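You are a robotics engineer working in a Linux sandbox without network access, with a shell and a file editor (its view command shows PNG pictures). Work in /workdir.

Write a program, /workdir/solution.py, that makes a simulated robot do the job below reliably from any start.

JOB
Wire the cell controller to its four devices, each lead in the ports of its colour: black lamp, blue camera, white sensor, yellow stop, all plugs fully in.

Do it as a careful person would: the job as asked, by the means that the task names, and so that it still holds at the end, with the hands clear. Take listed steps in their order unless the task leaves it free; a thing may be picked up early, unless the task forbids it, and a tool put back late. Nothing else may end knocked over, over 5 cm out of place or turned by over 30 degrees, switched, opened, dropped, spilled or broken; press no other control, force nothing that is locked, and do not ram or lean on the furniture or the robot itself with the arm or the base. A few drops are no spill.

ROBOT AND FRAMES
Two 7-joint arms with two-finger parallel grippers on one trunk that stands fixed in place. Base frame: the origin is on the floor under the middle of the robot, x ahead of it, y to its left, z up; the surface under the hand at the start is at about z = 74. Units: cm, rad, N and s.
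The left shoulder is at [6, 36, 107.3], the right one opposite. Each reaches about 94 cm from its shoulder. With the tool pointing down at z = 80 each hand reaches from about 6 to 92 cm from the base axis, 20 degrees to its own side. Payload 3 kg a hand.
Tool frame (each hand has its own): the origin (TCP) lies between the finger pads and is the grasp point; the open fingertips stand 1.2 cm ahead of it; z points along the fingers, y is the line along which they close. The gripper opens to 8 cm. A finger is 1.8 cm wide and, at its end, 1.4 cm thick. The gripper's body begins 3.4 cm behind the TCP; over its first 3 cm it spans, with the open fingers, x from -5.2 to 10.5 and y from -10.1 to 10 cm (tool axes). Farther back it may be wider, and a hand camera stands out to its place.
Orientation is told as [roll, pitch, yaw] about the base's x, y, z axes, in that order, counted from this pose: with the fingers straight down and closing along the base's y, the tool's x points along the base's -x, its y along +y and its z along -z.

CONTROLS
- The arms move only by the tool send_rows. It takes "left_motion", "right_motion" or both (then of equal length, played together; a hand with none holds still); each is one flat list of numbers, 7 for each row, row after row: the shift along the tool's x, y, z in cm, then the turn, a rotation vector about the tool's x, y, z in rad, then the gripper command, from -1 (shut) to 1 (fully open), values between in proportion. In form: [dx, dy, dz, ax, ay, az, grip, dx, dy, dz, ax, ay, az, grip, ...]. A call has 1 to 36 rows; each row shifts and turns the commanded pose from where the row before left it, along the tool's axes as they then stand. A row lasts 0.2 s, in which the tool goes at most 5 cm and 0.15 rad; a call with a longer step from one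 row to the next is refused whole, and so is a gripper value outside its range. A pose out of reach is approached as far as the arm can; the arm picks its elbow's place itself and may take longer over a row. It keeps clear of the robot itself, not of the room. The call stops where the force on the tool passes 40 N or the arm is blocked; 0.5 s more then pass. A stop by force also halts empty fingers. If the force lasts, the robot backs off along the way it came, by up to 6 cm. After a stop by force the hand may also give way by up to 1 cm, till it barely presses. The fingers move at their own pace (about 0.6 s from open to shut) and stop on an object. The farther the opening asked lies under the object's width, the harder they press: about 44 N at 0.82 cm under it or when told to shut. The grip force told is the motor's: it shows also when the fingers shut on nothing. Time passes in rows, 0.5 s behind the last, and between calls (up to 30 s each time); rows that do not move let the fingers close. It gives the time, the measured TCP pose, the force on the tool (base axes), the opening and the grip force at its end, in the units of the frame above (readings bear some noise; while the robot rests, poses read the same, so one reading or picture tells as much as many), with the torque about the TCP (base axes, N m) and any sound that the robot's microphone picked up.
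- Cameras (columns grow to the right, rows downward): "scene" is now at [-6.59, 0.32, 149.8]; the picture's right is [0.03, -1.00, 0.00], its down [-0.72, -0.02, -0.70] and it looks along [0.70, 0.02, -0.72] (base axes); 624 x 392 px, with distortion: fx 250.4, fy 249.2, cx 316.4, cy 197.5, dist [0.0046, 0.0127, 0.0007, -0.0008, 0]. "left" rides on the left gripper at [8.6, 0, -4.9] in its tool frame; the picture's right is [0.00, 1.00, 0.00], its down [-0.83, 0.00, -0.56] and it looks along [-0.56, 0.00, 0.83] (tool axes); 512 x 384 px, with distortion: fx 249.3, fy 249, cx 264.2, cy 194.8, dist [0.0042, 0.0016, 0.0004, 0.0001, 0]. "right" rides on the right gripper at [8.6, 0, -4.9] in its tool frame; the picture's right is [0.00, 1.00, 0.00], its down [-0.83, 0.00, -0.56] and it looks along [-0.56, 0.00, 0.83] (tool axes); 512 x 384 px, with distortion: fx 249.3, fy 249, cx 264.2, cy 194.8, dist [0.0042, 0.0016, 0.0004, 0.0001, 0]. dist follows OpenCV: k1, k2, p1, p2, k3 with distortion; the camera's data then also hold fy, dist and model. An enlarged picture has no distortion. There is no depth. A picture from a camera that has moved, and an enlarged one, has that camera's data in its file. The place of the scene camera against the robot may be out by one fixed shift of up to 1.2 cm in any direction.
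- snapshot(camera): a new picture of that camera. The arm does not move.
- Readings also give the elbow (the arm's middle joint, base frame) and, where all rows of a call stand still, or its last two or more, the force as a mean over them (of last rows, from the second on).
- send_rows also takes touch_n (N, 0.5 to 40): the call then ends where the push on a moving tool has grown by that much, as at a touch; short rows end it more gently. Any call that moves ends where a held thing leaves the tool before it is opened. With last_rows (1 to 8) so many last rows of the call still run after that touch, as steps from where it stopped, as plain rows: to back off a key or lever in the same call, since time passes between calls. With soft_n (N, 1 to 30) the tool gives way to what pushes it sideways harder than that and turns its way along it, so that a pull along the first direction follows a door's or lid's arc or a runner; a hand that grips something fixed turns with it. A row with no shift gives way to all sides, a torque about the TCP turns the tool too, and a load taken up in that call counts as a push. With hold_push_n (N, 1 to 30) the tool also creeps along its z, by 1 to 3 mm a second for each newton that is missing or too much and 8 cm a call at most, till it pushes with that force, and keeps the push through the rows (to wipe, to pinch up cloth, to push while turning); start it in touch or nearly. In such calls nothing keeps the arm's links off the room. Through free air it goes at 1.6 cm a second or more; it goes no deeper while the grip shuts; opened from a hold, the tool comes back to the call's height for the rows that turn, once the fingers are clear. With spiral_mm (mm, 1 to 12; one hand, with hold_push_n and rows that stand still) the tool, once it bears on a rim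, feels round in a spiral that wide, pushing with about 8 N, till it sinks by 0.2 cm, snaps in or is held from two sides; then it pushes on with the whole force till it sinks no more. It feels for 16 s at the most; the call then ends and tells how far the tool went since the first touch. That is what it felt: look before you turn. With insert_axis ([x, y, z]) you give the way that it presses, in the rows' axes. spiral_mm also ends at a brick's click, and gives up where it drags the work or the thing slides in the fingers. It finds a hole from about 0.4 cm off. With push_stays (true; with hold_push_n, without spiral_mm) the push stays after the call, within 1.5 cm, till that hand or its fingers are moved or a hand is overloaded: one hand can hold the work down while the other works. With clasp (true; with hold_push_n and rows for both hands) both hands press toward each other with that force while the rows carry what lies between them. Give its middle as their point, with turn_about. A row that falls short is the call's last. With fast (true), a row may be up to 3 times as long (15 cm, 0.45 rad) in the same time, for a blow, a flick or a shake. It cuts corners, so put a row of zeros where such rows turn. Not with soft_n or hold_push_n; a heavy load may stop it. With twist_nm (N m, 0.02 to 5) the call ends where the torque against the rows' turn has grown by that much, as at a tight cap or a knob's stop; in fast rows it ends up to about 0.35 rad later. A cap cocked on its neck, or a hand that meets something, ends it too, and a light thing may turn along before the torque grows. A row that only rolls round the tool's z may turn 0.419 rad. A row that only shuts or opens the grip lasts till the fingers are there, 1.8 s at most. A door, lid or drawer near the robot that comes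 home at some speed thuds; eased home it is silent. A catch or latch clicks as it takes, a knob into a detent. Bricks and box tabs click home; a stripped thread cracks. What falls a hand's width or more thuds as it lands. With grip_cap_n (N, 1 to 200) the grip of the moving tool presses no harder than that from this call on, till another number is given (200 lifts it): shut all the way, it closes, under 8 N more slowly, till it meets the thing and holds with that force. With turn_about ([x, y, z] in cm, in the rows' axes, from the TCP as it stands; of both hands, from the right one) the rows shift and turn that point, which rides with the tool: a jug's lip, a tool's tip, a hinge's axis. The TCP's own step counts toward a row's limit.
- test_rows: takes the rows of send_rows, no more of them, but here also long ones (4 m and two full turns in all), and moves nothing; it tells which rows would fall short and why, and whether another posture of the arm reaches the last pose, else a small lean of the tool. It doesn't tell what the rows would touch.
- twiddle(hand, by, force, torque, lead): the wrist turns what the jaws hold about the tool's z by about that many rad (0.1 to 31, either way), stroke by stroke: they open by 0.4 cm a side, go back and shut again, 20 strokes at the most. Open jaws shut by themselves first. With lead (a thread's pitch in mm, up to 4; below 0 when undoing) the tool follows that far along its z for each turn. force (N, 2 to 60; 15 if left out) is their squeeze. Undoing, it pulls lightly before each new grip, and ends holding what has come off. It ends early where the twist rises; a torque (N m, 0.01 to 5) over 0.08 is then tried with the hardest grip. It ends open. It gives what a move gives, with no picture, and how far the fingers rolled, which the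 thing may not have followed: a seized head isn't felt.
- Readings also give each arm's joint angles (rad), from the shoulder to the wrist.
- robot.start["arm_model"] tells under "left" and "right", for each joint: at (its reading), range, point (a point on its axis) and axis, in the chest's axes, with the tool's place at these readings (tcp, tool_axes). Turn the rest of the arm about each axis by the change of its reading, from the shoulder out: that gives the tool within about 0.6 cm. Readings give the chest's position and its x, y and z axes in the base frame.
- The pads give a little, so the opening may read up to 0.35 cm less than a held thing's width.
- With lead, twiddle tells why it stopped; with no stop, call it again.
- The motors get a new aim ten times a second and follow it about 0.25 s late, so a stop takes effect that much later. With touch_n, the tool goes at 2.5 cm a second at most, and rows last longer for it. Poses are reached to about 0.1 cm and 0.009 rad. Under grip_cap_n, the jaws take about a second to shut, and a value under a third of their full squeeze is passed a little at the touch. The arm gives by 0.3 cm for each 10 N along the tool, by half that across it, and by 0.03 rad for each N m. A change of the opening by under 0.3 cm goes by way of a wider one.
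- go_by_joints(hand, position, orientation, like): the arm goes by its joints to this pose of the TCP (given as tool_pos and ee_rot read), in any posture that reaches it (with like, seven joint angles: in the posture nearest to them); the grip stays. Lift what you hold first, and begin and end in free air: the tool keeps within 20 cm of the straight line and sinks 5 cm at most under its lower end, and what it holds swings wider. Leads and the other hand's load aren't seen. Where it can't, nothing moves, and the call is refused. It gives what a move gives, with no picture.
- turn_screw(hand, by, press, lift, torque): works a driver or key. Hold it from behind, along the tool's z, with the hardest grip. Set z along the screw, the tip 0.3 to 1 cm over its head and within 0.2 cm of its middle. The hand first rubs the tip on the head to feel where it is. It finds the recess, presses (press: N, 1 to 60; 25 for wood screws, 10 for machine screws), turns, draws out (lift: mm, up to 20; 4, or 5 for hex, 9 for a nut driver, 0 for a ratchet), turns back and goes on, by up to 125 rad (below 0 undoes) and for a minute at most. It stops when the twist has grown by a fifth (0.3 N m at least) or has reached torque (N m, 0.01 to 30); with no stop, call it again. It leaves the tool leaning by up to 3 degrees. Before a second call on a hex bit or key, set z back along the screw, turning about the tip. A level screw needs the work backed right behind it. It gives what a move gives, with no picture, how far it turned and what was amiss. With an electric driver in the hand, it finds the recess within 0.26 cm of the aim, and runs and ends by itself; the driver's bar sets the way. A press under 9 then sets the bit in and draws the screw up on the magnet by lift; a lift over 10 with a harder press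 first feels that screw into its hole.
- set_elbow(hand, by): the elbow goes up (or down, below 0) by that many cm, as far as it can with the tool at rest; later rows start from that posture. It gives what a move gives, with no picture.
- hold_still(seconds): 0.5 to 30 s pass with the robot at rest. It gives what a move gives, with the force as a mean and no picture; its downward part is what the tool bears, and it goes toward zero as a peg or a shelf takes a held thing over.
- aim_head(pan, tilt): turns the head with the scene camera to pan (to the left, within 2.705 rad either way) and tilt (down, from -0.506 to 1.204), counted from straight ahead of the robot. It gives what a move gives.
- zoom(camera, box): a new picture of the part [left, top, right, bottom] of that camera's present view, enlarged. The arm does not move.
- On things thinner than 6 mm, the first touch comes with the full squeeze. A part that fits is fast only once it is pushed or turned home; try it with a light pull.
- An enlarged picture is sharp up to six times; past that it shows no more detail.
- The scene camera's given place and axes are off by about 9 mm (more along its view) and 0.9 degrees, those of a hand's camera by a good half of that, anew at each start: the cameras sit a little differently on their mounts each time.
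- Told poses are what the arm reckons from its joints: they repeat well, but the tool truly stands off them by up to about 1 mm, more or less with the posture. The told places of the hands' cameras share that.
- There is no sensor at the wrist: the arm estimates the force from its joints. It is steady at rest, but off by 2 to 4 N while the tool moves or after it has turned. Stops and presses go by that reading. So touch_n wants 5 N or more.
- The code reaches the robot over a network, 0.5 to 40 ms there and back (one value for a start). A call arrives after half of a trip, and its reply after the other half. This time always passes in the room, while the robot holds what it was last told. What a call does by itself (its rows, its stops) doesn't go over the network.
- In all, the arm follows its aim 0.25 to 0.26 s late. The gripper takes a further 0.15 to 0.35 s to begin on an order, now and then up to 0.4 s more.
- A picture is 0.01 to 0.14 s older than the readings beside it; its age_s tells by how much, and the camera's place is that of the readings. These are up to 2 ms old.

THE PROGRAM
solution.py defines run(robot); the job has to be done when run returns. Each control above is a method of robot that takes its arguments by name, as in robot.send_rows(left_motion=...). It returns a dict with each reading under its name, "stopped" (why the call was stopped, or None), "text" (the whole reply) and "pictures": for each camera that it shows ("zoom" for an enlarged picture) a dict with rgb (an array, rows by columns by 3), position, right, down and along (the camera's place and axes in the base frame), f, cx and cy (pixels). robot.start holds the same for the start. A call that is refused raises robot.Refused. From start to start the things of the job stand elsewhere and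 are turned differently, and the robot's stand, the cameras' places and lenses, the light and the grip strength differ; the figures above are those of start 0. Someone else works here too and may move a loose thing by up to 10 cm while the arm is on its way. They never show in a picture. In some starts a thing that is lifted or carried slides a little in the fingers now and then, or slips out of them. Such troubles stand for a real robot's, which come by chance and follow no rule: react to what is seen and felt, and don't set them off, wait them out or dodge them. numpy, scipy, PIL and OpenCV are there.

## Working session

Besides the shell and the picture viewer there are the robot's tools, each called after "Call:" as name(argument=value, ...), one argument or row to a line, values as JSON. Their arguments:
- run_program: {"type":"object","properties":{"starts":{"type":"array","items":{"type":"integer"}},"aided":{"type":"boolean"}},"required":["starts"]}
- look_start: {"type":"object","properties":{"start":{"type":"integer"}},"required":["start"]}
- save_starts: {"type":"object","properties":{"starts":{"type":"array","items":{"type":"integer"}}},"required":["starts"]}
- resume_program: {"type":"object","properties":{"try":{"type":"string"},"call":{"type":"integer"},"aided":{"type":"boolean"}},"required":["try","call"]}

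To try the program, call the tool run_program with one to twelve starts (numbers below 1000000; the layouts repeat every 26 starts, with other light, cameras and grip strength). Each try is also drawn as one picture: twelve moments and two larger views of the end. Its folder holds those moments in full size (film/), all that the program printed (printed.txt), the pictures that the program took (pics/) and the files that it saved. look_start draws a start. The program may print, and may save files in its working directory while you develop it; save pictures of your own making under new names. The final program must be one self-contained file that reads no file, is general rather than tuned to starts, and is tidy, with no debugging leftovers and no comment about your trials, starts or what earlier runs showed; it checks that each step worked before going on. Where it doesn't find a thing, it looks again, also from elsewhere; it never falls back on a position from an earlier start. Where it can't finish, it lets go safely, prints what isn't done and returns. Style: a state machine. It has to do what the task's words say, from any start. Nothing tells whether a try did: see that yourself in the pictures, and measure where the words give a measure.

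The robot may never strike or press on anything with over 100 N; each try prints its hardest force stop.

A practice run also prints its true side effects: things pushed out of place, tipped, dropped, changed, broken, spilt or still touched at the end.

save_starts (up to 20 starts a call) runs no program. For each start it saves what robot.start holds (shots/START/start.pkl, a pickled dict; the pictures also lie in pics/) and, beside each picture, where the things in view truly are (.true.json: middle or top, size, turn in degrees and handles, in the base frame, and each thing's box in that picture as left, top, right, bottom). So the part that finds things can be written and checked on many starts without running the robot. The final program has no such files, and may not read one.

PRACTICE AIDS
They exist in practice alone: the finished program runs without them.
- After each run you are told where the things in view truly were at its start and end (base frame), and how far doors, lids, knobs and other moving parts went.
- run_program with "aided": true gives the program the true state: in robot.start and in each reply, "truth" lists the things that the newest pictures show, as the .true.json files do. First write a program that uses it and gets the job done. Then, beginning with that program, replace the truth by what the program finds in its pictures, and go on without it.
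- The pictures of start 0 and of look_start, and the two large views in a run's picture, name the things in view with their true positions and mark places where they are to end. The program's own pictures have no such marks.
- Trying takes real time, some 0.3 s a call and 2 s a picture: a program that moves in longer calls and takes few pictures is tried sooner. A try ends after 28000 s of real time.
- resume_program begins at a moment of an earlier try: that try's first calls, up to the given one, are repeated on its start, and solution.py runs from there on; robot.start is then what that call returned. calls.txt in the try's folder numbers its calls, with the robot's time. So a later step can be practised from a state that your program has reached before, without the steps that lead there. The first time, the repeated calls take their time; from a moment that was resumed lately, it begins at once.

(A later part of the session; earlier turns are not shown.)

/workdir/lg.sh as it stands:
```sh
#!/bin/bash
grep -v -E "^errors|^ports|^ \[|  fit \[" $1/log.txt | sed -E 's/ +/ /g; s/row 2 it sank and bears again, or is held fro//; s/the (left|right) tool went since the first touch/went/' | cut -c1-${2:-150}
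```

View /workdir/v/a.png

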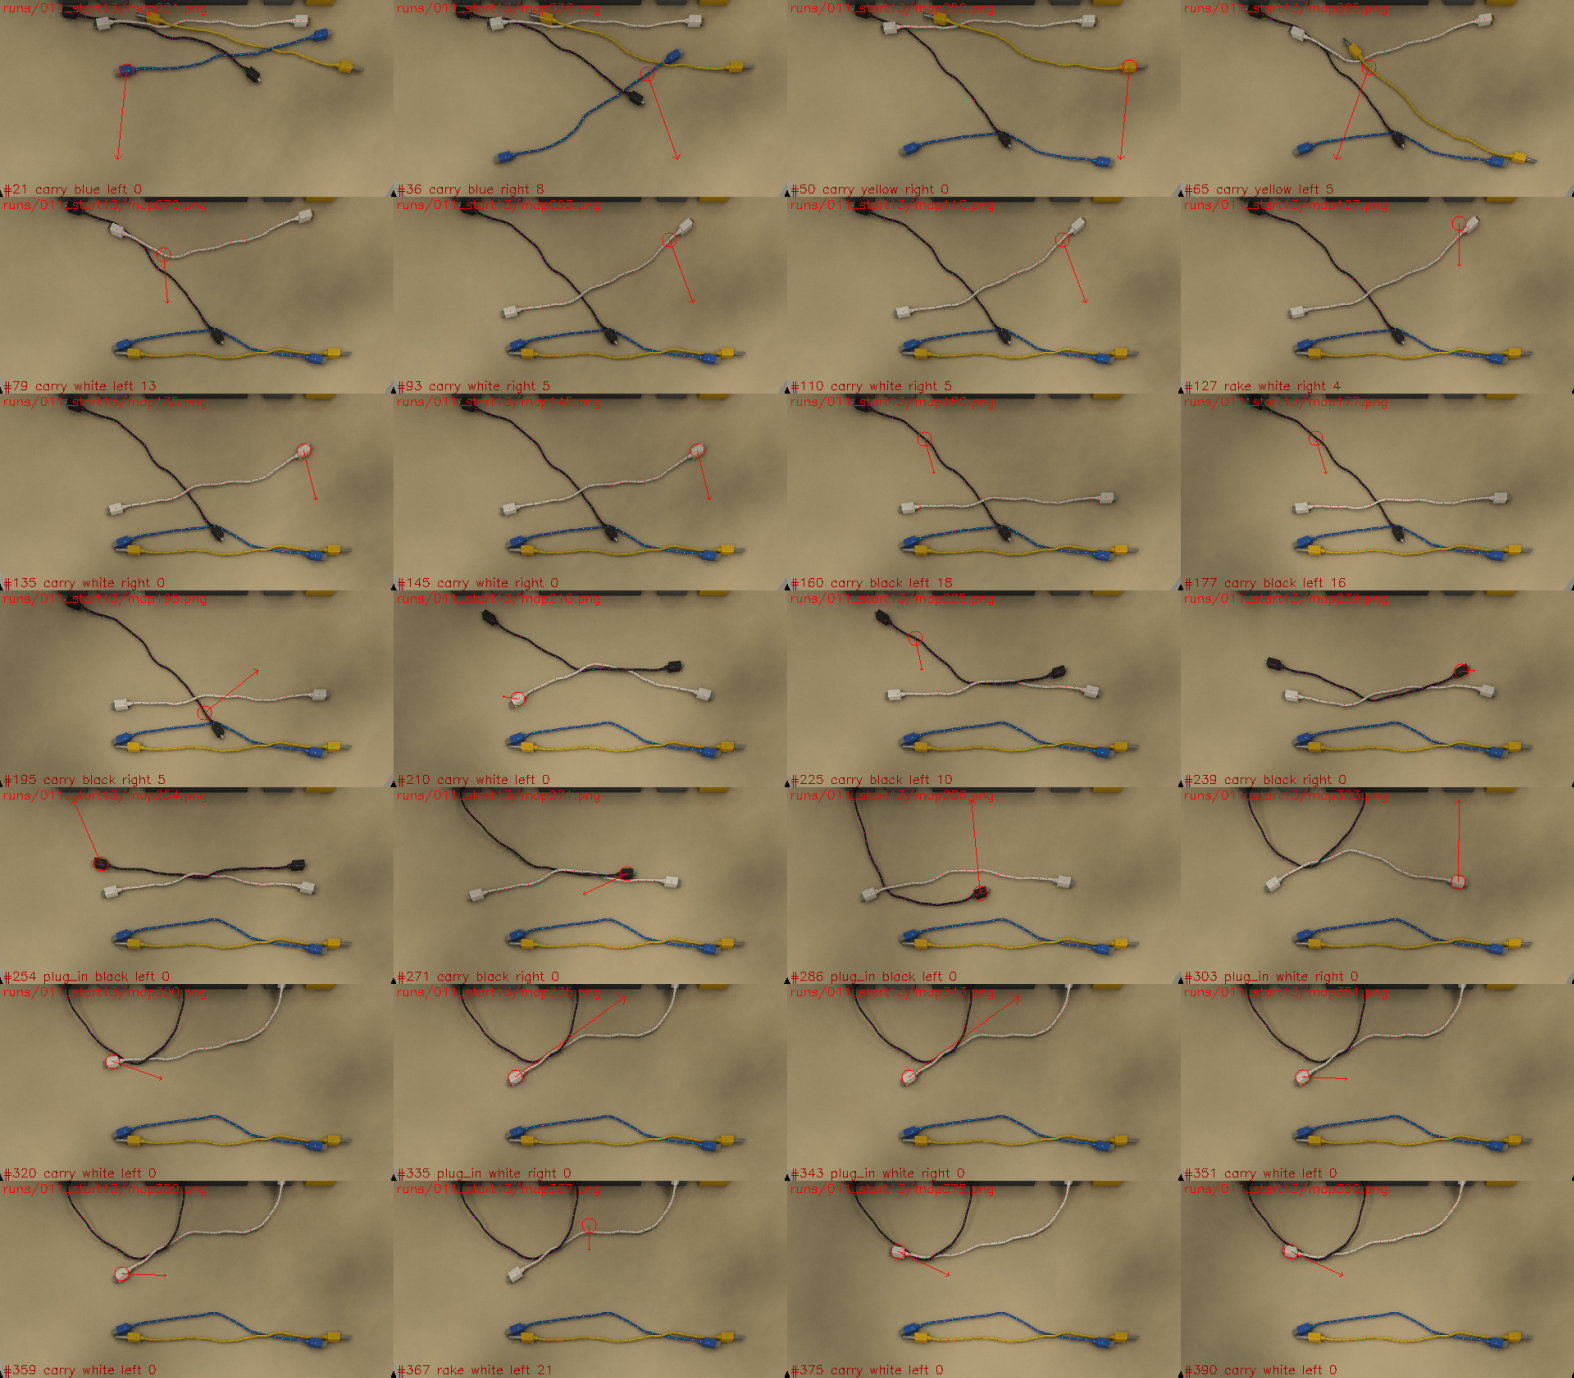

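```bash
cd /workdir && sed -n '97,103p;136,140p' runs/011_start13/calls.txt | cut -c1-260; for s in 1 14 15; do ./lg.sh runs/011_start$s 110| grep -v -E "^ gap 0.[34]|gap 1.6"; done
```

```text
97 130.7 s send_rows
98 132.5 s send_rows
99 133.8 s send_rows
100 135.8 s send_rows
101 136.9 s send_rows
102 137.8 s send_rows
103 140.3 s send_rows
136 184.6 s send_rows
137 184.6 s zoom
138 185.4 s send_rows
139 186.6 s send_rows
140 187.3 s send_rows
#21 t=22 carry blue left d=0.0 [57.46 22.3 1.42] -> [38.86 21.59 1.57] {'yellow': {'black'}} 
 #30 row 3 changed by as much as was asked; the co {} [38.88, 21.49, 75.71] [-0.7, -0.3, 1.3]
#36 t=43 carry blue right d=0.0 [ 50.28 -24.11 -1.28] -> [ 38.89 -26.31 -1.57] {'yellow': {'black'}} 
 #45 row 3 changed by as much as was asked; the co {} [38.89, -26.25, 75.7] [-0.5, -0.3, 0.3]
#51 t=62 carry black right d=15.0 [64.27 -7. -1.44] -> [45.37 -6.91 -1.57] {'yellow': {'black'}} 
#65 t=82 carry black left d=0.0 [58.06 23.5 1. ] -> [45.36 22.79 1.57] {} 
 gap 1.34 z 75.75
 #74 row 3 changed by as much as was asked; the co {} [45.22, 22.92, 75.9] [1.4, 1.5, 1.5]
#80 t=100 carry black right d=0.0 [ 49.08 -24.51 -1.28] -> [ 45.38 -25.31 -1.57] {} 
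 gap 1.34 z 75.66
 #89 row 3 changed by as much as was asked; the co {} [45.33, -25.34, 75.66] [-0.4, -1.1, 0.0]
#95 t=118 carry yellow left d=17.0 [66.06 -5.71 1.06] -> [51.87 3.09 1.57] {} 
#109 t=139 carry yellow right d=0.0 [ 58.49 -27.1 -1.25] -> [ 51.89 -26.41 -1.57] {} 
 #118 row 3 changed by as much as was asked; the co {} [51.85, -26.35, 75.7] [0.3, -0.4, 0.6]
#124 t=157 carry yellow left d=0.0 [58.26 19.1 0.94] -> [51.86 21.49 1.57] {} 
 #133 row 3 changed by as much as was asked; the co {} [52.11, 21.45, 75.73] [0.9, 1.2, 1.6]
#139 t=175 rake white right d=4.0 [ 72.2 -20.11 0. ] -> [ 60.88 -20.12 0. ] {} 
#147 t=188 rake white left d=16.0 [72.18 6.64 0. ] -> [60.87 6.63 0. ] {} 
#155 t=203 carry white left d=4.0 [67.49 15.81 0.7 ] -> [58.36 19.6 1.57] {} 
!! take_hold: the fingers did not shut on the white lead alone
#167 t=217 carry white left d=4.0 [67.63 16.08 0.72] -> [58.36 19.8 1.57] {} 
 #174 miss [ 1.53 -2.55 6.63 -0.18 0. 0. ]
 #175 miss [ 1.54 -2.5 6.6 -0.18 0. 0. ]
!! carry: the left hand fell short
#184 t=239 rake white left d=4.0 [70.6 16.19 0. ] -> [60.86 16.19 0. ] {} 
#192 t=251 plug_in white right d=0.0 [ 58.49 -25.9 -1.64] -> [ 74.68 -20. 0. ] {} 
 #203  {'went': [0.62, -0.03, 0.07], 'heard': 'snap'} [74.72, -19.96, 78.98] [-2.8, -0.3, 1.1]
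#209 t=277 plug_in white right d=0.0 [60.46 19.1 1.44] -> [74.68 -8.65 0. ] {} 
 #216 row 8 the held thing left the tool; the comma {} [61.36, 10.08, 83.47] [1.1, -1.3, -0.7]
!! plug_in: stopped in row 8 (right hand): the held thing left the tool; the commanded pose is now the measure
#222 t=295 plug_in white right d=0.0 [60.86 17.7 1.37] -> [74.68 -8.65 0. ] {} 
 #233  {'went': [0.72, -0.02, 0.11], 'heard': 'snap'} [74.73, -8.69, 79.05] [-0.8, 0.8, -1.9]
#239 t=320 plug_in yellow right d=0.0 [ 51.69 -25.71 -1.5 ] -> [ 74.69 -30.02 0. ] {} 
 #250  {'went': [2.13, 0.0, 0.29], 'heard': 'snap'} [74.7, -29.96, 79.04] [-1.5, 0.7, -0.6]
#256 t=347 plug_in yellow right d=0.0 [51.67 5.69 1.57] -> [74.67 -2.92 0. ] {} 
 #267  {'went': [2.91, -0.03, 0.24], 'heard': 'snap'} [74.5, -2.98, 79.08] [-1.6, 0.4, -1.7]
 no reach left hand would fall short: row 7 (row 7: joint 3 at its end (1 is at the shoulder); short
 no reach right hand would fall short: row 7, 8 (row 7: the arm is stretched; short by 3.1 cm and 0.
#275 t=374 plug_in black left d=0.0 [ 45.29 -26.11 -1.58] -> [74.67 3.11 0. ] {} 
 gap 1.34 z 75.64
 held true off [ 0.05 -0.15 0.21] -26.0 91 [77.1, 78.9] gap 1.34
 #286  {'went': [0.64, -0.01, 0.04], 'heard': 'snap'} [74.72, 3.14, 78.84] [-2.7, 0.3, -0.9]
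#292 t=402 plug_in black left d=0.0 [44.85 30.49 1.57] -> [74.65 30.28 0. ] {} 
 gap 1.34 z 75.76
 held true off [-0.12 -0.15 0.16] -71.0 90 [77.1, 78.9] gap 1.34
 #303  {'went': [0.68, 0.01, 0.03], 'heard': 'snap'} [74.86, 30.16, 78.9] [-2.6, 0.2, 1.1]
#309 t=426 plug_in blue left d=0.0 [38.86 21.09 1.57] -> [74.66 20.22 0. ] {} 
 #320  {'went': [0.92, -0.01, 0.15], 'heard': 'snap'} [74.66, 20.14, 79.01] [1.9, -1.2, -1.0]
#326 t=452 plug_in blue left d=0.0 [ 42.08 -10.51 -2.08] -> [74.67 8.85 0. ] {} 
 #337  {'went': [0.87, 0.01, 0.09], 'heard': 'snap'} [74.56, 8.81, 78.99] [-1.9, -0.4, 1.4]
!! All eight plugs are in.
#24 t=27 carry yellow right d=8.5 [53.72 -9.56 -1.58] -> [ 38.92 -11.43 -1.57] {} 
#38 t=48 carry yellow left d=0.0 [48.71 26.68 1.13] -> [38.91 29.07 1.57] {} 
 #47 row 3 changed by as much as was asked; the co {} [38.89, 29.03, 75.76] [1.0, 1.5, 2.9]
#53 t=67 carry blue left d=0.0 [58.11 19.88 1.56] -> [45.41 19.38 1.57] {} 
 #62 row 3 changed by as much as was asked; the co {} [45.38, 19.43, 75.82] [0.1, 0.3, 0.1]
#68 t=87 carry blue right d=0.0 [ 56.92 -26.12 -1.31] -> [ 45.42 -28.32 -1.57] {} 
 #77 row 3 changed by as much as was asked; the co {} [45.54, -28.3, 75.78] [-1.2, -0.1, 1.1]
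#83 t=107 carry black right d=0.0 [ 65.72 -11.92 -1.64] -> [ 51.92 -19.22 -1.57] {} 
 #92 row 3 changed by as much as was asked; the co {} [51.9, -19.21, 75.65] [-0.7, -1.0, -0.3]
#98 t=127 carry black left d=5.5 [66.02 19.8 1.12] -> [51.91 24.08 1.57] {} 
 #105 miss [ 1.25 -2.16 6.6 -0.04 0.01 0. ]
 #106 miss [ 1.27 -2.19 6.58 -0.04 0. 0. ]
!! carry: the left hand fell short
#115 t=151 carry black left d=4.0 [66.43 21.2 0.99] -> [51.91 25.98 1.57] {} 
 #122 miss [ 0.02 -1.23 4.45 -0.01 0.01 0. ]
 #123 miss [ 0.01 -1.24 4.43 -0.01 0.01 0. ]
!! carry: the left hand fell short
#132 t=174 carry black left d=4.0 [65.98 21.78 0.95] -> [51.91 26.98 1.57] {} 
 #139 miss [ 0. -0.84 3.31 -0. 0. 0. ]
 #140 miss [-0.01 -0.87 3.32 -0. 0.01 0. ]
!! carry: the left hand fell short
#149 t=196 carry black left d=0.0 [68.11 25.08 0.85] -> [51.91 31.08 1.57] {} 
 #157 miss [11.6 -6.52 7.67 -0.53 0.02 0.02]
 #158 miss [11.59 -6.58 7.67 -0.53 0.02 0.02]
!! carry: the left hand fell short
#167 t=219 carry black left d=0.0 [68.11 25.28 0.83] -> [51.91 30.68 1.57] {} 
 #175 miss [12.22 -6.68 7.28 -0.58 0.01 0. ]
 #176 miss [12.22 -6.69 7.26 -0.58 0.01 0. ]
!! carry: the left hand fell short
#185 t=244 carry black left d=4.0 [65.28 22.49 0.9 ] -> [51.91 27.18 1.57] {} 
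 #192 miss [ 0.11 -0.53 2.38 -0.01 0.01 0.01]
 #193 miss [ 0.11 -0.54 2.37 -0.01 0.01 0.01]
!! carry: the left hand fell short
#202 t=267 carry black left d=4.0 [64.98 22.95 0.83] -> [51.91 28.58 1.57] {} 
 #210 miss [ 0.02 0.23 1.18 -0. 0.02 0.01]
 #211 miss [ 0.02 0.23 1.18 -0. 0.02 0.01]
#217 t=287 rake white right d=15.0 [72.84 -1.82 0. ] -> [60.92 -1.82 0. ] {} 
#225 t=303 carry white left d=4.0 [66.28 7.46 0.82] -> [58.41 16.08 1.57] {} 
 #232 miss [ 3.23 -6.05 6.59 -0.38 0. 0. ]
 #233 miss [ 3.22 -6.05 6.56 -0.38 -0. 0. ]
!! carry: the left hand fell short
#242 t=325 carry white right d=12.0 [ 67.04 -21.61 -0.87] -> [ 58.42 -18.52 -1.57] {} 
 #249 miss [1.75 1.12 6.58 0.18 0.01 0. ]
 #250 miss [1.75 1.11 6.55 0.17 0. 0. ]
!! carry: the right hand fell short
#259 t=347 carry white right d=11.0 [ 67.4 -22.59 -0.8 ] -> [ 58.42 -19.52 -1.57] {} 
 #266 miss [ 1.27 1.22 6.67 0.14 0.01 -0.01]
 #267 miss [ 1.28 1.2 6.67 0.14 0.01 -0.01]
!! carry: the right hand fell short
#276 t=369 carry white left d=9.0 [65.88 5.18 1.15] -> [58.41 11.08 1.57] {} 
#290 t=390 carry white right d=10.0 [ 66.44 -17.38 -0.98] -> [ 58.42 -19.42 -1.57] {} 
 #297 miss [ 2.03 2.33 6.56 0.18 0.01 -0. ]
 #298 miss [ 2.04 2.35 6.54 0.18 0.01 -0. ]
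!! carry: the right hand fell short
#307 t=412 carry white right d=10.0 [ 66.28 -17.43 -1.01] -> [ 58.42 -19.42 -1.57] {} 
 #314 miss [ 2.04 2.32 6.55 0.18 0.01 -0. ]
 #315 miss [ 2.06 2.34 6.53 0.18 0.01 -0. ]
!! carry: the right hand fell short
#324 t=433 rake white right d=4.0 [ 70.49 -22.92 0. ] -> [ 60.92 -22.92 0. ] {} 
#332 t=444 plug_in white right d=0.0 [ 60.12 -27.12 -1.65] -> [ 74.72 -19.99 0. ] {} 
 held true off [ 0.12 -0.06 -0.49] -91.0 103 [76.2, 78.7] gap 1.58
 #343  {'went': [0.65, -0.05, 0.24], 'heard': 'snap'} [74.68, -20.01, 79.18] [-1.3, 1.5, -0.9]
#349 t=471 plug_in white right d=0.0 [58.11 19.08 1.5 ] -> [74.72 -8.65 0. ] {} 
 held true off [-0.14 0.01 -0.07] -90.0 94 [77.0, 78.8] gap 1.58
 #360  {'went': [0.68, 0.0, 0.12], 'heard': 'snap'} [74.99, -8.64, 79.02] [0.4, 1.0, -1.9]
#366 t=498 plug_in black left d=0.0 [52.31 33.08 1.43] -> [74.71 30.13 0. ] {} 
 held true off [-0.02 0.06 0.01] -90.0 95 [77.0, 78.8] gap 1.58
 #377  {'went': [0.66, -0.01, 0.07], 'heard': 'snap'} [74.82, 29.99, 78.92] [-2.3, 1.0, -0.4]
#383 t=522 plug_in black left d=0.0 [51.92 -6.72 -1.64] -> [74.71 3.11 0. ] {} 
 #394  {'went': [0.72, -0.04, 0.1], 'heard': 'snap'} [74.61, 2.98, 79.12] [-2.0, -1.1, -1.6]
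#400 t=548 plug_in blue left d=0.0 [45.51 19.28 1.64] -> [74.71 20.15 0. ] {} 
 #411  {'went': [1.3, -0.17, 0.14], 'heard': 'snap'} [74.87, 19.99, 79.09] [-0.9, -1.0, -0.1]
#417 t=577 plug_in blue left d=0.0 [ 46.72 -13.52 -1.91] -> [74.71 8.83 0. ] {} 
 #428  {'went': [0.87, -0.03, 0.07], 'heard': 'snap'} [74.65, 8.71, 79.03] [-0.2, 0.7, 2.2]
#434 t=605 plug_in yellow right d=0.0 [ 39.92 -17.93 -1.44] -> [ 74.72 -30.01 0. ] {} 
 #445  {'went': [1.93, -0.03, 0.21], 'heard': 'snap'} [74.65, -29.94, 79.09] [-2.4, -1.0, -1.6]
#451 t=634 plug_in yellow right d=0.0 [43.51 2.28 1.98] -> [74.72 -2.91 0. ] {} 
 #462  {'went': [0.38, -0.06, 0.09]} [73.86, -3.05, 79.05] [4.7, 0.0, -1.9]
!! plug_in: the yellow plug stopped 0.9 cm short
#471 t=677 plug_in yellow right d=0.0 [43.31 1.88 1.99] -> [74.72 -2.91 0. ] {} 
 #482  {'went': [1.2, 0.02, 0.07], 'heard': 'snap'} [74.7, -2.96, 79.02] [-3.3, 0.5, 0.4]
!! All eight plugs are in.
#21 t=23 carry yellow right d=0.0 [ 54.36 -25.27 -1.43] -> [ 38.96 -24.58 -1.57] {} 
 #30 row 3 changed by as much as was asked; the co {} [38.91, -24.67, 75.63] [-0.2, -1.8, 0.7]
#36 t=43 carry yellow left d=0.0 [50.32 20.93 1.18] -> [38.92 23.12 1.57] {} 
 #45 row 3 changed by as much as was asked; the co {} [38.95, 23.15, 75.73] [-1.9, -0.1, 0.2]
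#51 t=63 carry blue right d=0.0 [ 59.56 -24.67 -1.5 ] -> [ 45.46 -24.38 -1.57] {} 
 #60 row 3 changed by as much as was asked; the co {} [45.28, -24.29, 75.72] [-0.6, -0.9, 0.5]
#66 t=82 carry blue left d=0.0 [56.92 21.13 1.28] -> [45.42 23.52 1.57] {} 
 #75 row 3 changed by as much as was asked; the co {} [45.57, 23.56, 75.73] [-0.9, 2.8, 2.0]
#81 t=100 rake white right d=4.0 [ 72.46 -22.04 0. ] -> [ 60.96 -22.05 0. ] {} 
#89 t=112 carry white right d=0.0 [ 59.36 -25.87 -1.77] -> [ 51.96 -25.17 -1.57] {} 
 #98 row 3 changed by as much as was asked; the co {} [51.99, -25.24, 75.74] [-0.3, 0.3, 1.1]
#104 t=132 carry white left d=9.5 [67. 8.97 0.88] -> [51.93 13.73 1.57] {} 
#118 t=154 rake black right d=24.0 [ 73.9 -14.52 0. ] -> [ 60.95 -14.53 0. ] {} 
#126 t=166 carry black left d=10.5 [66.6 -2.16 0.98] -> [58.44 4.43 1.57] {} 
#140 t=185 carry black right d=11.0 [ 65.98 -20.98 -1.16] -> [ 58.46 -23.97 -1.57] {} 
 #147 miss [ 0.51 2.04 6.58 0.04 0.01 -0. ]
 #148 miss [ 0.51 2.04 6.56 0.04 0.01 -0. ]
!! carry: the right hand fell short
#157 t=207 carry black right d=10.0 [ 65.91 -22.07 -1.15] -> [ 58.46 -25.17 -1.57] {} 
 #164 miss [ 0.03 1.48 5.56 0.01 0.01 -0. ]
 #165 miss [ 0.02 1.48 5.55 0.01 0.01 -0. ]
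!! carry: the right hand fell short
#174 t=228 carry black right d=9.0 [ 65.98 -23.03 -1.21] -> [ 58.46 -25.77 -1.57] {} 
 #181 miss [ 0.04 0.85 3.34 0. 0.01 -0. ]
 #182 miss [ 0.06 0.87 3.37 0.01 0.01 -0. ]
!! carry: the right hand fell short
#191 t=251 rake black right d=5.0 [ 68.85 -26.89 0. ] -> [ 60.96 -26.9 0. ] {} 
#199 t=262 plug_in black left d=0.0 [59.13 15.73 1.48] -> [74.72 25.03 0. ] {} 
 #210  {'went': [0.64, 0.0, 0.07], 'heard': 'snap'} [74.64, 24.97, 79.04] [-0.2, 0.2, -5.2]
#216 t=286 plug_in black left d=0.0 [ 58.35 -13.87 -1.42] -> [74.74 -2.08 0. ] {} 
 #227  {'went': [0.63, -0.03, 0.05], 'heard': 'snap'} [74.68, -2.01, 78.99] [-0.5, -1.2, -1.7]
#233 t=312 plug_in white right d=0.0 [ 51.96 -25.07 -1.57] -> [ 74.76 -25.08 0. ] {} 
 #244  {'went': [0.66, 0.03, 0.11], 'heard': 'snap'} [74.96, -24.99, 78.88] [-1.9, -0.7, -1.3]
#250 t=337 plug_in white right d=0.0 [51.13 10.93 1.77] -> [ 74.75 -13.81 0. ] {} 
 #261  {'went': [0.9, 0.11, 0.3], 'heard': 'snap'} [74.77, -13.66, 79.13] [-1.5, 2.3, -0.1]
#267 t=365 plug_in blue left d=0.0 [45.52 24.12 1.57] -> [74.73 14.99 0. ] {} 
 #278  {'went': [0.9, 0.03, 0.11], 'heard': 'snap'} [74.63, 14.96, 78.99] [0.3, 0.9, -0.6]
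#284 t=390 plug_in blue left d=0.0 [ 46.15 -18.88 -1.97] -> [74.74 3.63 0. ] {} 
 #295  {'went': [0.85, -0.01, 0.11], 'heard': 'snap'} [74.77, 3.65, 78.99] [-0.3, 0.3, -1.4]
#301 t=417 plug_in yellow right d=0.0 [ 38.96 -24.28 -1.54] -> [ 74.77 -35.02 0. ] {} 
 #312  {'went': [2.96, 0.16, 0.31], 'heard': 'snap'} [74.74, -34.88, 79.21] [1.6, 0.3, 0.2]
#325 t=455 plug_in yellow right d=0.0 [43.54 -3.08 2.04] -> [74.75 -8.1 0. ] {} 
 #336  {'went': [2.87, 0.15, 0.21], 'heard': 'snap'} [74.63, -7.87, 79.08] [-0.4, -0.7, 0.0]
!! All eight plugs are in.
```

```bash
cd /workdir && wc -l src/*.py && cat src/00_head.py src/10_geometry.py src/50_arms.py
```

```text
   54 src/00_head.py
  117 src/10_geometry.py
  190 src/20_ports.py
  145 src/30_survey.py
   44 src/40_plugs.py
  133 src/50_arms.py
  224 src/60_plan.py
  199 src/70_job.py
  107 src/90_debug.py
 1213 total
"""Wires the cell controller to its lamp, camera, sensor and stop button.

The job runs as a state machine (class Job). It finds the eight ports and
calibrates the cameras on them, lays the leads out clear of the place where
their loops will hang, and then plugs them in, one plug at a time. The table is
surveyed anew after every step, so a lead that has slipped or was moved is
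simply taken up again where it lies. Units: cm, rad, N.
"""
import re
from collections import Counter
from dataclasses import dataclass, replace
from itertools import combinations, product

import cv2
import numpy as np
from scipy import ndimage
from scipy.optimize import least_squares, minimize
from scipy.sparse import coo_matrix
from scipy.sparse.csgraph import dijkstra
from scipy.spatial import cKDTree
from scipy.spatial.transform import Rotation

HANDS = {"left": 1, "right": -1}
COLOURS = ("black", "blue", "white", "yellow")
UP = np.array([0.0, 0.0, 1.0])
TABLE_Z = 74.0

# Sizes of the parts.
PLUG_HALF = np.array([1.5, 0.85, 0.7])
BOOT_LENGTH = 1.0
TIP_LENGTH = {"black": 1.0, "blue": 1.3, "white": 0.9, "yellow": 3.0}
ROUND_TIPS = ("black", "yellow")
CABLE_RADIUS = 0.28
LEAD_LENGTH = 48.0          # between the middles of the two plug bodies
PORT_HEIGHT = 4.0
LABEL_HALF = (1.6, 1.4)
DEVICE_HEIGHT = 8.5


# The part of the table that is used: how far in front of the devices, and to either side of their middle.
WORK_DEPTH = 44.0
WORK_SIDE = 41.0
LINE_STEP = 0.5
LOOP_DEPTH = 21.0           # a plugged-in lead hangs out this far
LANE_WIDTH = 6.5

# The hands.
GRIP_PITCH = -0.42          # leaning back keeps the hand off the devices
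GRIP_OFFSET = np.array([-0.7, 0.0, 1.0])    # from the plug's middle, in its axes
OPENING = 3.0
FINGER_HALF_WIDTH = 0.9
FINGER_THICKNESS = 1.4
FINGER_TIP = 1.2
HOVER = 8.0

# ---------------------------------------------------------------- geometry

def turn(axis, angle):
    return Rotation.from_euler(axis, angle).as_matrix()


def heading(yaw):
    return np.array([np.cos(yaw), np.sin(yaw), 0.0])


def wrap(angle):
    return (angle + np.pi) % (2 * np.pi) - np.pi


def at_height(point, z):
    return np.array([point[0], point[1], z])


FINGERS_DOWN = np.diag([-1.0, 1.0, -1.0])


@dataclass
class View:
    """A picture with the camera that took it; axes holds right, down, along as rows."""
    rgb: np.ndarray
    position: np.ndarray
    axes: np.ndarray
    focal: np.ndarray
    centre: np.ndarray
    dist: np.ndarray

    @classmethod
    def of(cls, picture):
        axes = np.array([picture[k] for k in ("right", "down", "along")], float)
        dist = picture.get("dist")
        return cls(np.asarray(picture["rgb"], np.float32), np.array(picture["position"], float),
                   Rotation.from_matrix(axes).as_matrix(),
                   np.array([picture["f"], picture.get("fy", picture["f"])], float),
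                   np.array([picture["cx"], picture["cy"]], float),
                   np.zeros(5) if dist is None else np.array(dist, float))

    def corrected(self, error):
        """The view with its mounting error (a shift and a turn, in camera axes) taken out."""
        return replace(self, position=self.position + error[:3] @ self.axes,
                       axes=Rotation.from_rotvec(error[3:]).as_matrix().T @ self.axes)

    def project(self, points):
        local = (np.asarray(points) - self.position) @ self.axes.T
        depth = np.maximum(local[..., 2], 0.5)
        x, y = np.clip(local[..., 0] / depth, -3, 3), np.clip(local[..., 1] / depth, -3, 3)
        if self.dist.any():
            k1, k2, p1, p2, k3 = self.dist
            r = x * x + y * y
            x, y = (x * k + 2 * p1 * x * y + p2 * (r + 2 * x * x),
                    y * k + 2 * p2 * x * y + p1 * (r + 2 * y * y))
        return np.stack([x, y], -1) * self.focal + self.centre

    def shows(self, points):
        pixels = self.project(points)
        return ((pixels >= 1) & (pixels <= np.array(self.rgb.shape[1::-1]) - 2)).all(-1)

    def sample(self, points, image=None):
        """The values of the picture, or of an image made from it, at a 2-D grid of points."""
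        return cv2.remap(self.rgb if image is None else image, self.project(points).astype(np.float32),
                         None, cv2.INTER_LINEAR, borderMode=cv2.BORDER_REPLICATE)

    def slide_to(self, point, z):
        """The place at height z that looks the same as the point."""
        way = point - self.position
        return self.position + way * (z - self.position[2]) / way[2]


@dataclass
class Row:
    """The front plane of the devices. Its axes: into the devices, to the left, up from the table."""
    origin: np.ndarray
    yaw: float

    def point(self, depth, side, height):
        return self.origin + np.stack(np.broadcast_arrays(depth, side, height), -1) @ turn("z", self.yaw).T

    def local(self, points):
        return (np.asarray(points) - self.origin) @ turn("z", self.yaw)



@dataclass
class Pose:
    """The place of a plug or a hand. With no angles a plug points ahead, and fingers point down."""
    position: np.ndarray
    yaw: float = 0.0
    pitch: float = 0.0
    roll: float = 0.0

    @classmethod
    def of(cls, numbers):
        return cls(np.array(numbers[:3], float), *numbers[3:])

    @property
    def numbers(self):
        return np.array([*self.position, self.yaw, self.pitch, self.roll])

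    @property
    def frame(self):
        return Rotation.from_euler("ZXY", (self.yaw, self.roll, self.pitch)).as_matrix()

    @property
    def tool_axes(self):
        return self.frame @ FINGERS_DOWN

    def points(self, local):
        return self.position + np.asarray(local) @ self.frame.T

    def shifted(self, shift):
        return replace(self, position=self.position + shift)


# ---------------------------------------------------------------- arms

class Setback(Exception):
    """A step did not go as it should."""


def between(start, end, count):
    return [Pose.of(numbers) for numbers in np.linspace(start.numbers, end.numbers, count + 1)[1:]]


def row_count(start, end, step, swing):
    change = end.numbers - start.numbers
    return int(np.ceil(max(np.linalg.norm(change[:3]) / step, np.abs(change[3:]).sum() / swing, 1)))


def rows_along(poses, opening):
    """The flat list of numbers that takes a hand from the first pose through the others."""
    rows = []
    for start, end in zip(poses, poses[1:]):
        rows += [*((end.position - start.position) @ start.tool_axes),
                 *Rotation.from_matrix(start.tool_axes.T @ end.tool_axes).as_rotvec(), opening / 4 - 1]
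    return [float(number) for number in rows]


class Arms:
    """The robot's controls in terms of poses. Rows count from the aim, so that is kept track of."""

    def __init__(self, robot):
        self.robot, self.readings = robot, robot.start
        self.aim = {hand: Pose(np.zeros(3)) for hand in HANDS}
        self.aim = {hand: self.pose(hand) for hand in HANDS}
        self.opening = {hand: 8.0 for hand in HANDS}
        self.sounds = []
        self.errors = {camera: np.zeros(6) for camera in (*HANDS, "scene")}
        self.first_views = {camera: View.of(robot.start["pictures"].get(camera)
                                            or robot.snapshot(camera=camera)["pictures"][camera])
                            for camera in self.errors}
        self.first_poses = dict(self.aim)

    def pose(self, hand):
        yaw, roll, pitch = Rotation.from_euler("xyz", self.readings[f"{hand}_ee_rot"]).as_euler("ZXY")
        near = self.aim[hand].yaw
        return Pose(np.array(self.readings[f"{hand}_tool_pos"], float), near + wrap(yaw - near), pitch, roll)

    def gap(self, hand):
        return self.readings[f"{hand}_finger_gap"]

    def holds(self, hand):
        return self.gap(hand) > self.opening[hand] + 0.12

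    def play(self, paths, **options):
        """Takes the hands through their poses, one a row; tells whether they got to the end."""
        for first in range(0, len(next(iter(paths.values()))), 36):
            parts = {hand: path[first:first + 36] for hand, path in paths.items()}
            self.send(parts, **options)
            if not self.readings["stopped"] and not all(map(self.arrived, paths)):
                self.send({hand: part[-1:] * 3 for hand, part in parts.items()})
            if self.readings["stopped"] or not all(map(self.arrived, paths)):
                self.aim.update({hand: self.pose(hand) for hand in paths})
                return False
        return True

    def send(self, paths, **options):
        self.readings = self.robot.send_rows(**{f"{hand}_motion": rows_along([self.aim[hand]] + path, self.opening[hand])
                                                for hand, path in paths.items()}, **options)
        self.sounds += re.findall("snap|pop", str(self.readings.get("heard")))
        self.aim.update({hand: path[-1] for hand, path in paths.items()})

    def feel_in(self, hand, way, force, reach):
        """Pushes the held plug that way, feeling round for the hole within reach (mm)."""
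        self.send({hand: [self.aim[hand]] * 2}, hold_push_n=force, spiral_mm=reach,
                  insert_axis=[float(number) for number in way @ self.aim[hand].tool_axes])
        self.aim[hand] = self.pose(hand)

    def arrived(self, hand):
        miss = np.abs(self.pose(hand).numbers - self.aim[hand].numbers)
        return miss[:3].max() < 0.8 and miss[3:].max() < 0.06

    def path(self, hand, poses, step=4.0, swing=0.14):
        poses = [self.aim[hand], *poses]
        return [pose for start, end in zip(poses, poses[1:]) for pose in between(start, end, row_count(start, end, step, swing))]

    def try_move(self, hand, *poses, step=4.0, **options):
        return self.play({hand: self.path(hand, poses, step)}, **options)

    def move(self, hand, *poses, step=4.0, **options):
        if not self.try_move(hand, *poses, step=step, **options):
            raise Setback(self.readings["stopped"] or f"the {hand} hand fell short")

    def approach(self, hand, pose, way, **options):
        """Comes to the pose along that way, making up on the last stretch for the arm's friction."""
        near = pose.shifted(-0.6 * way)
        self.move(hand, pose.shifted(-1.5 * way), near, step=1.0, **options)
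        self.move(hand, pose.shifted(near.position - self.pose(hand).position), step=0.3, **options)

    def move_both(self, poses):
        count = max(len(self.path(hand, [pose])) for hand, pose in poses.items())
        if not self.play({hand: between(self.aim[hand], pose, count) + [pose] * 2 for hand, pose in poses.items()}):
            raise Setback(self.readings["stopped"] or "the hands fell short")

    def set_opening(self, hand, opening):
        self.opening[hand] = opening
        self.play({hand: [self.aim[hand]]})

    def reaches(self, hand, *poses):
        rows = rows_along([self.aim[hand]] + self.path(hand, poses, 30.0, 0.8), OPENING)
        try:
            return "fall short" not in self.robot.test_rows(**{f"{hand}_motion": rows})["text"]
        except self.robot.Refused:
            return False

    def mount(self, hand):
        """The place and axes of a hand's camera in the hand's frame."""
        view, pose = self.first_views[hand], self.first_poses[hand]
        return (view.position - pose.position) @ pose.frame, view.axes @ pose.frame

    def snapshot(self, camera):
        return View.of(self.robot.snapshot(camera=camera)["pictures"][camera]).corrected(self.errors[camera])

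    def zoom(self, camera, points):
        """An enlarged view of as much of the points' surroundings as the camera has in sight."""
        view = self.first_views[camera]
        if camera in HANDS:
            (place, axes), pose = self.mount(camera), self.pose(camera)
            view = replace(view, position=pose.points(place), axes=axes @ pose.frame.T)
        size = np.array(view.rgb.shape[1::-1])
        pixels = view.corrected(self.errors[camera]).project(points).reshape(-1, 2)
        half = size / 2 * min((np.ptp(pixels, axis=0) / size).max(), 1)
        middle = np.clip((pixels.min(0) + pixels.max(0)) / 2, half, size - half)
        reply = self.robot.zoom(camera=camera, box=[float(edge) for edge in (*(middle - half), *(middle + half))])
        return View.of(reply["pictures"]["zoom"]).corrected(self.errors[camera])
```

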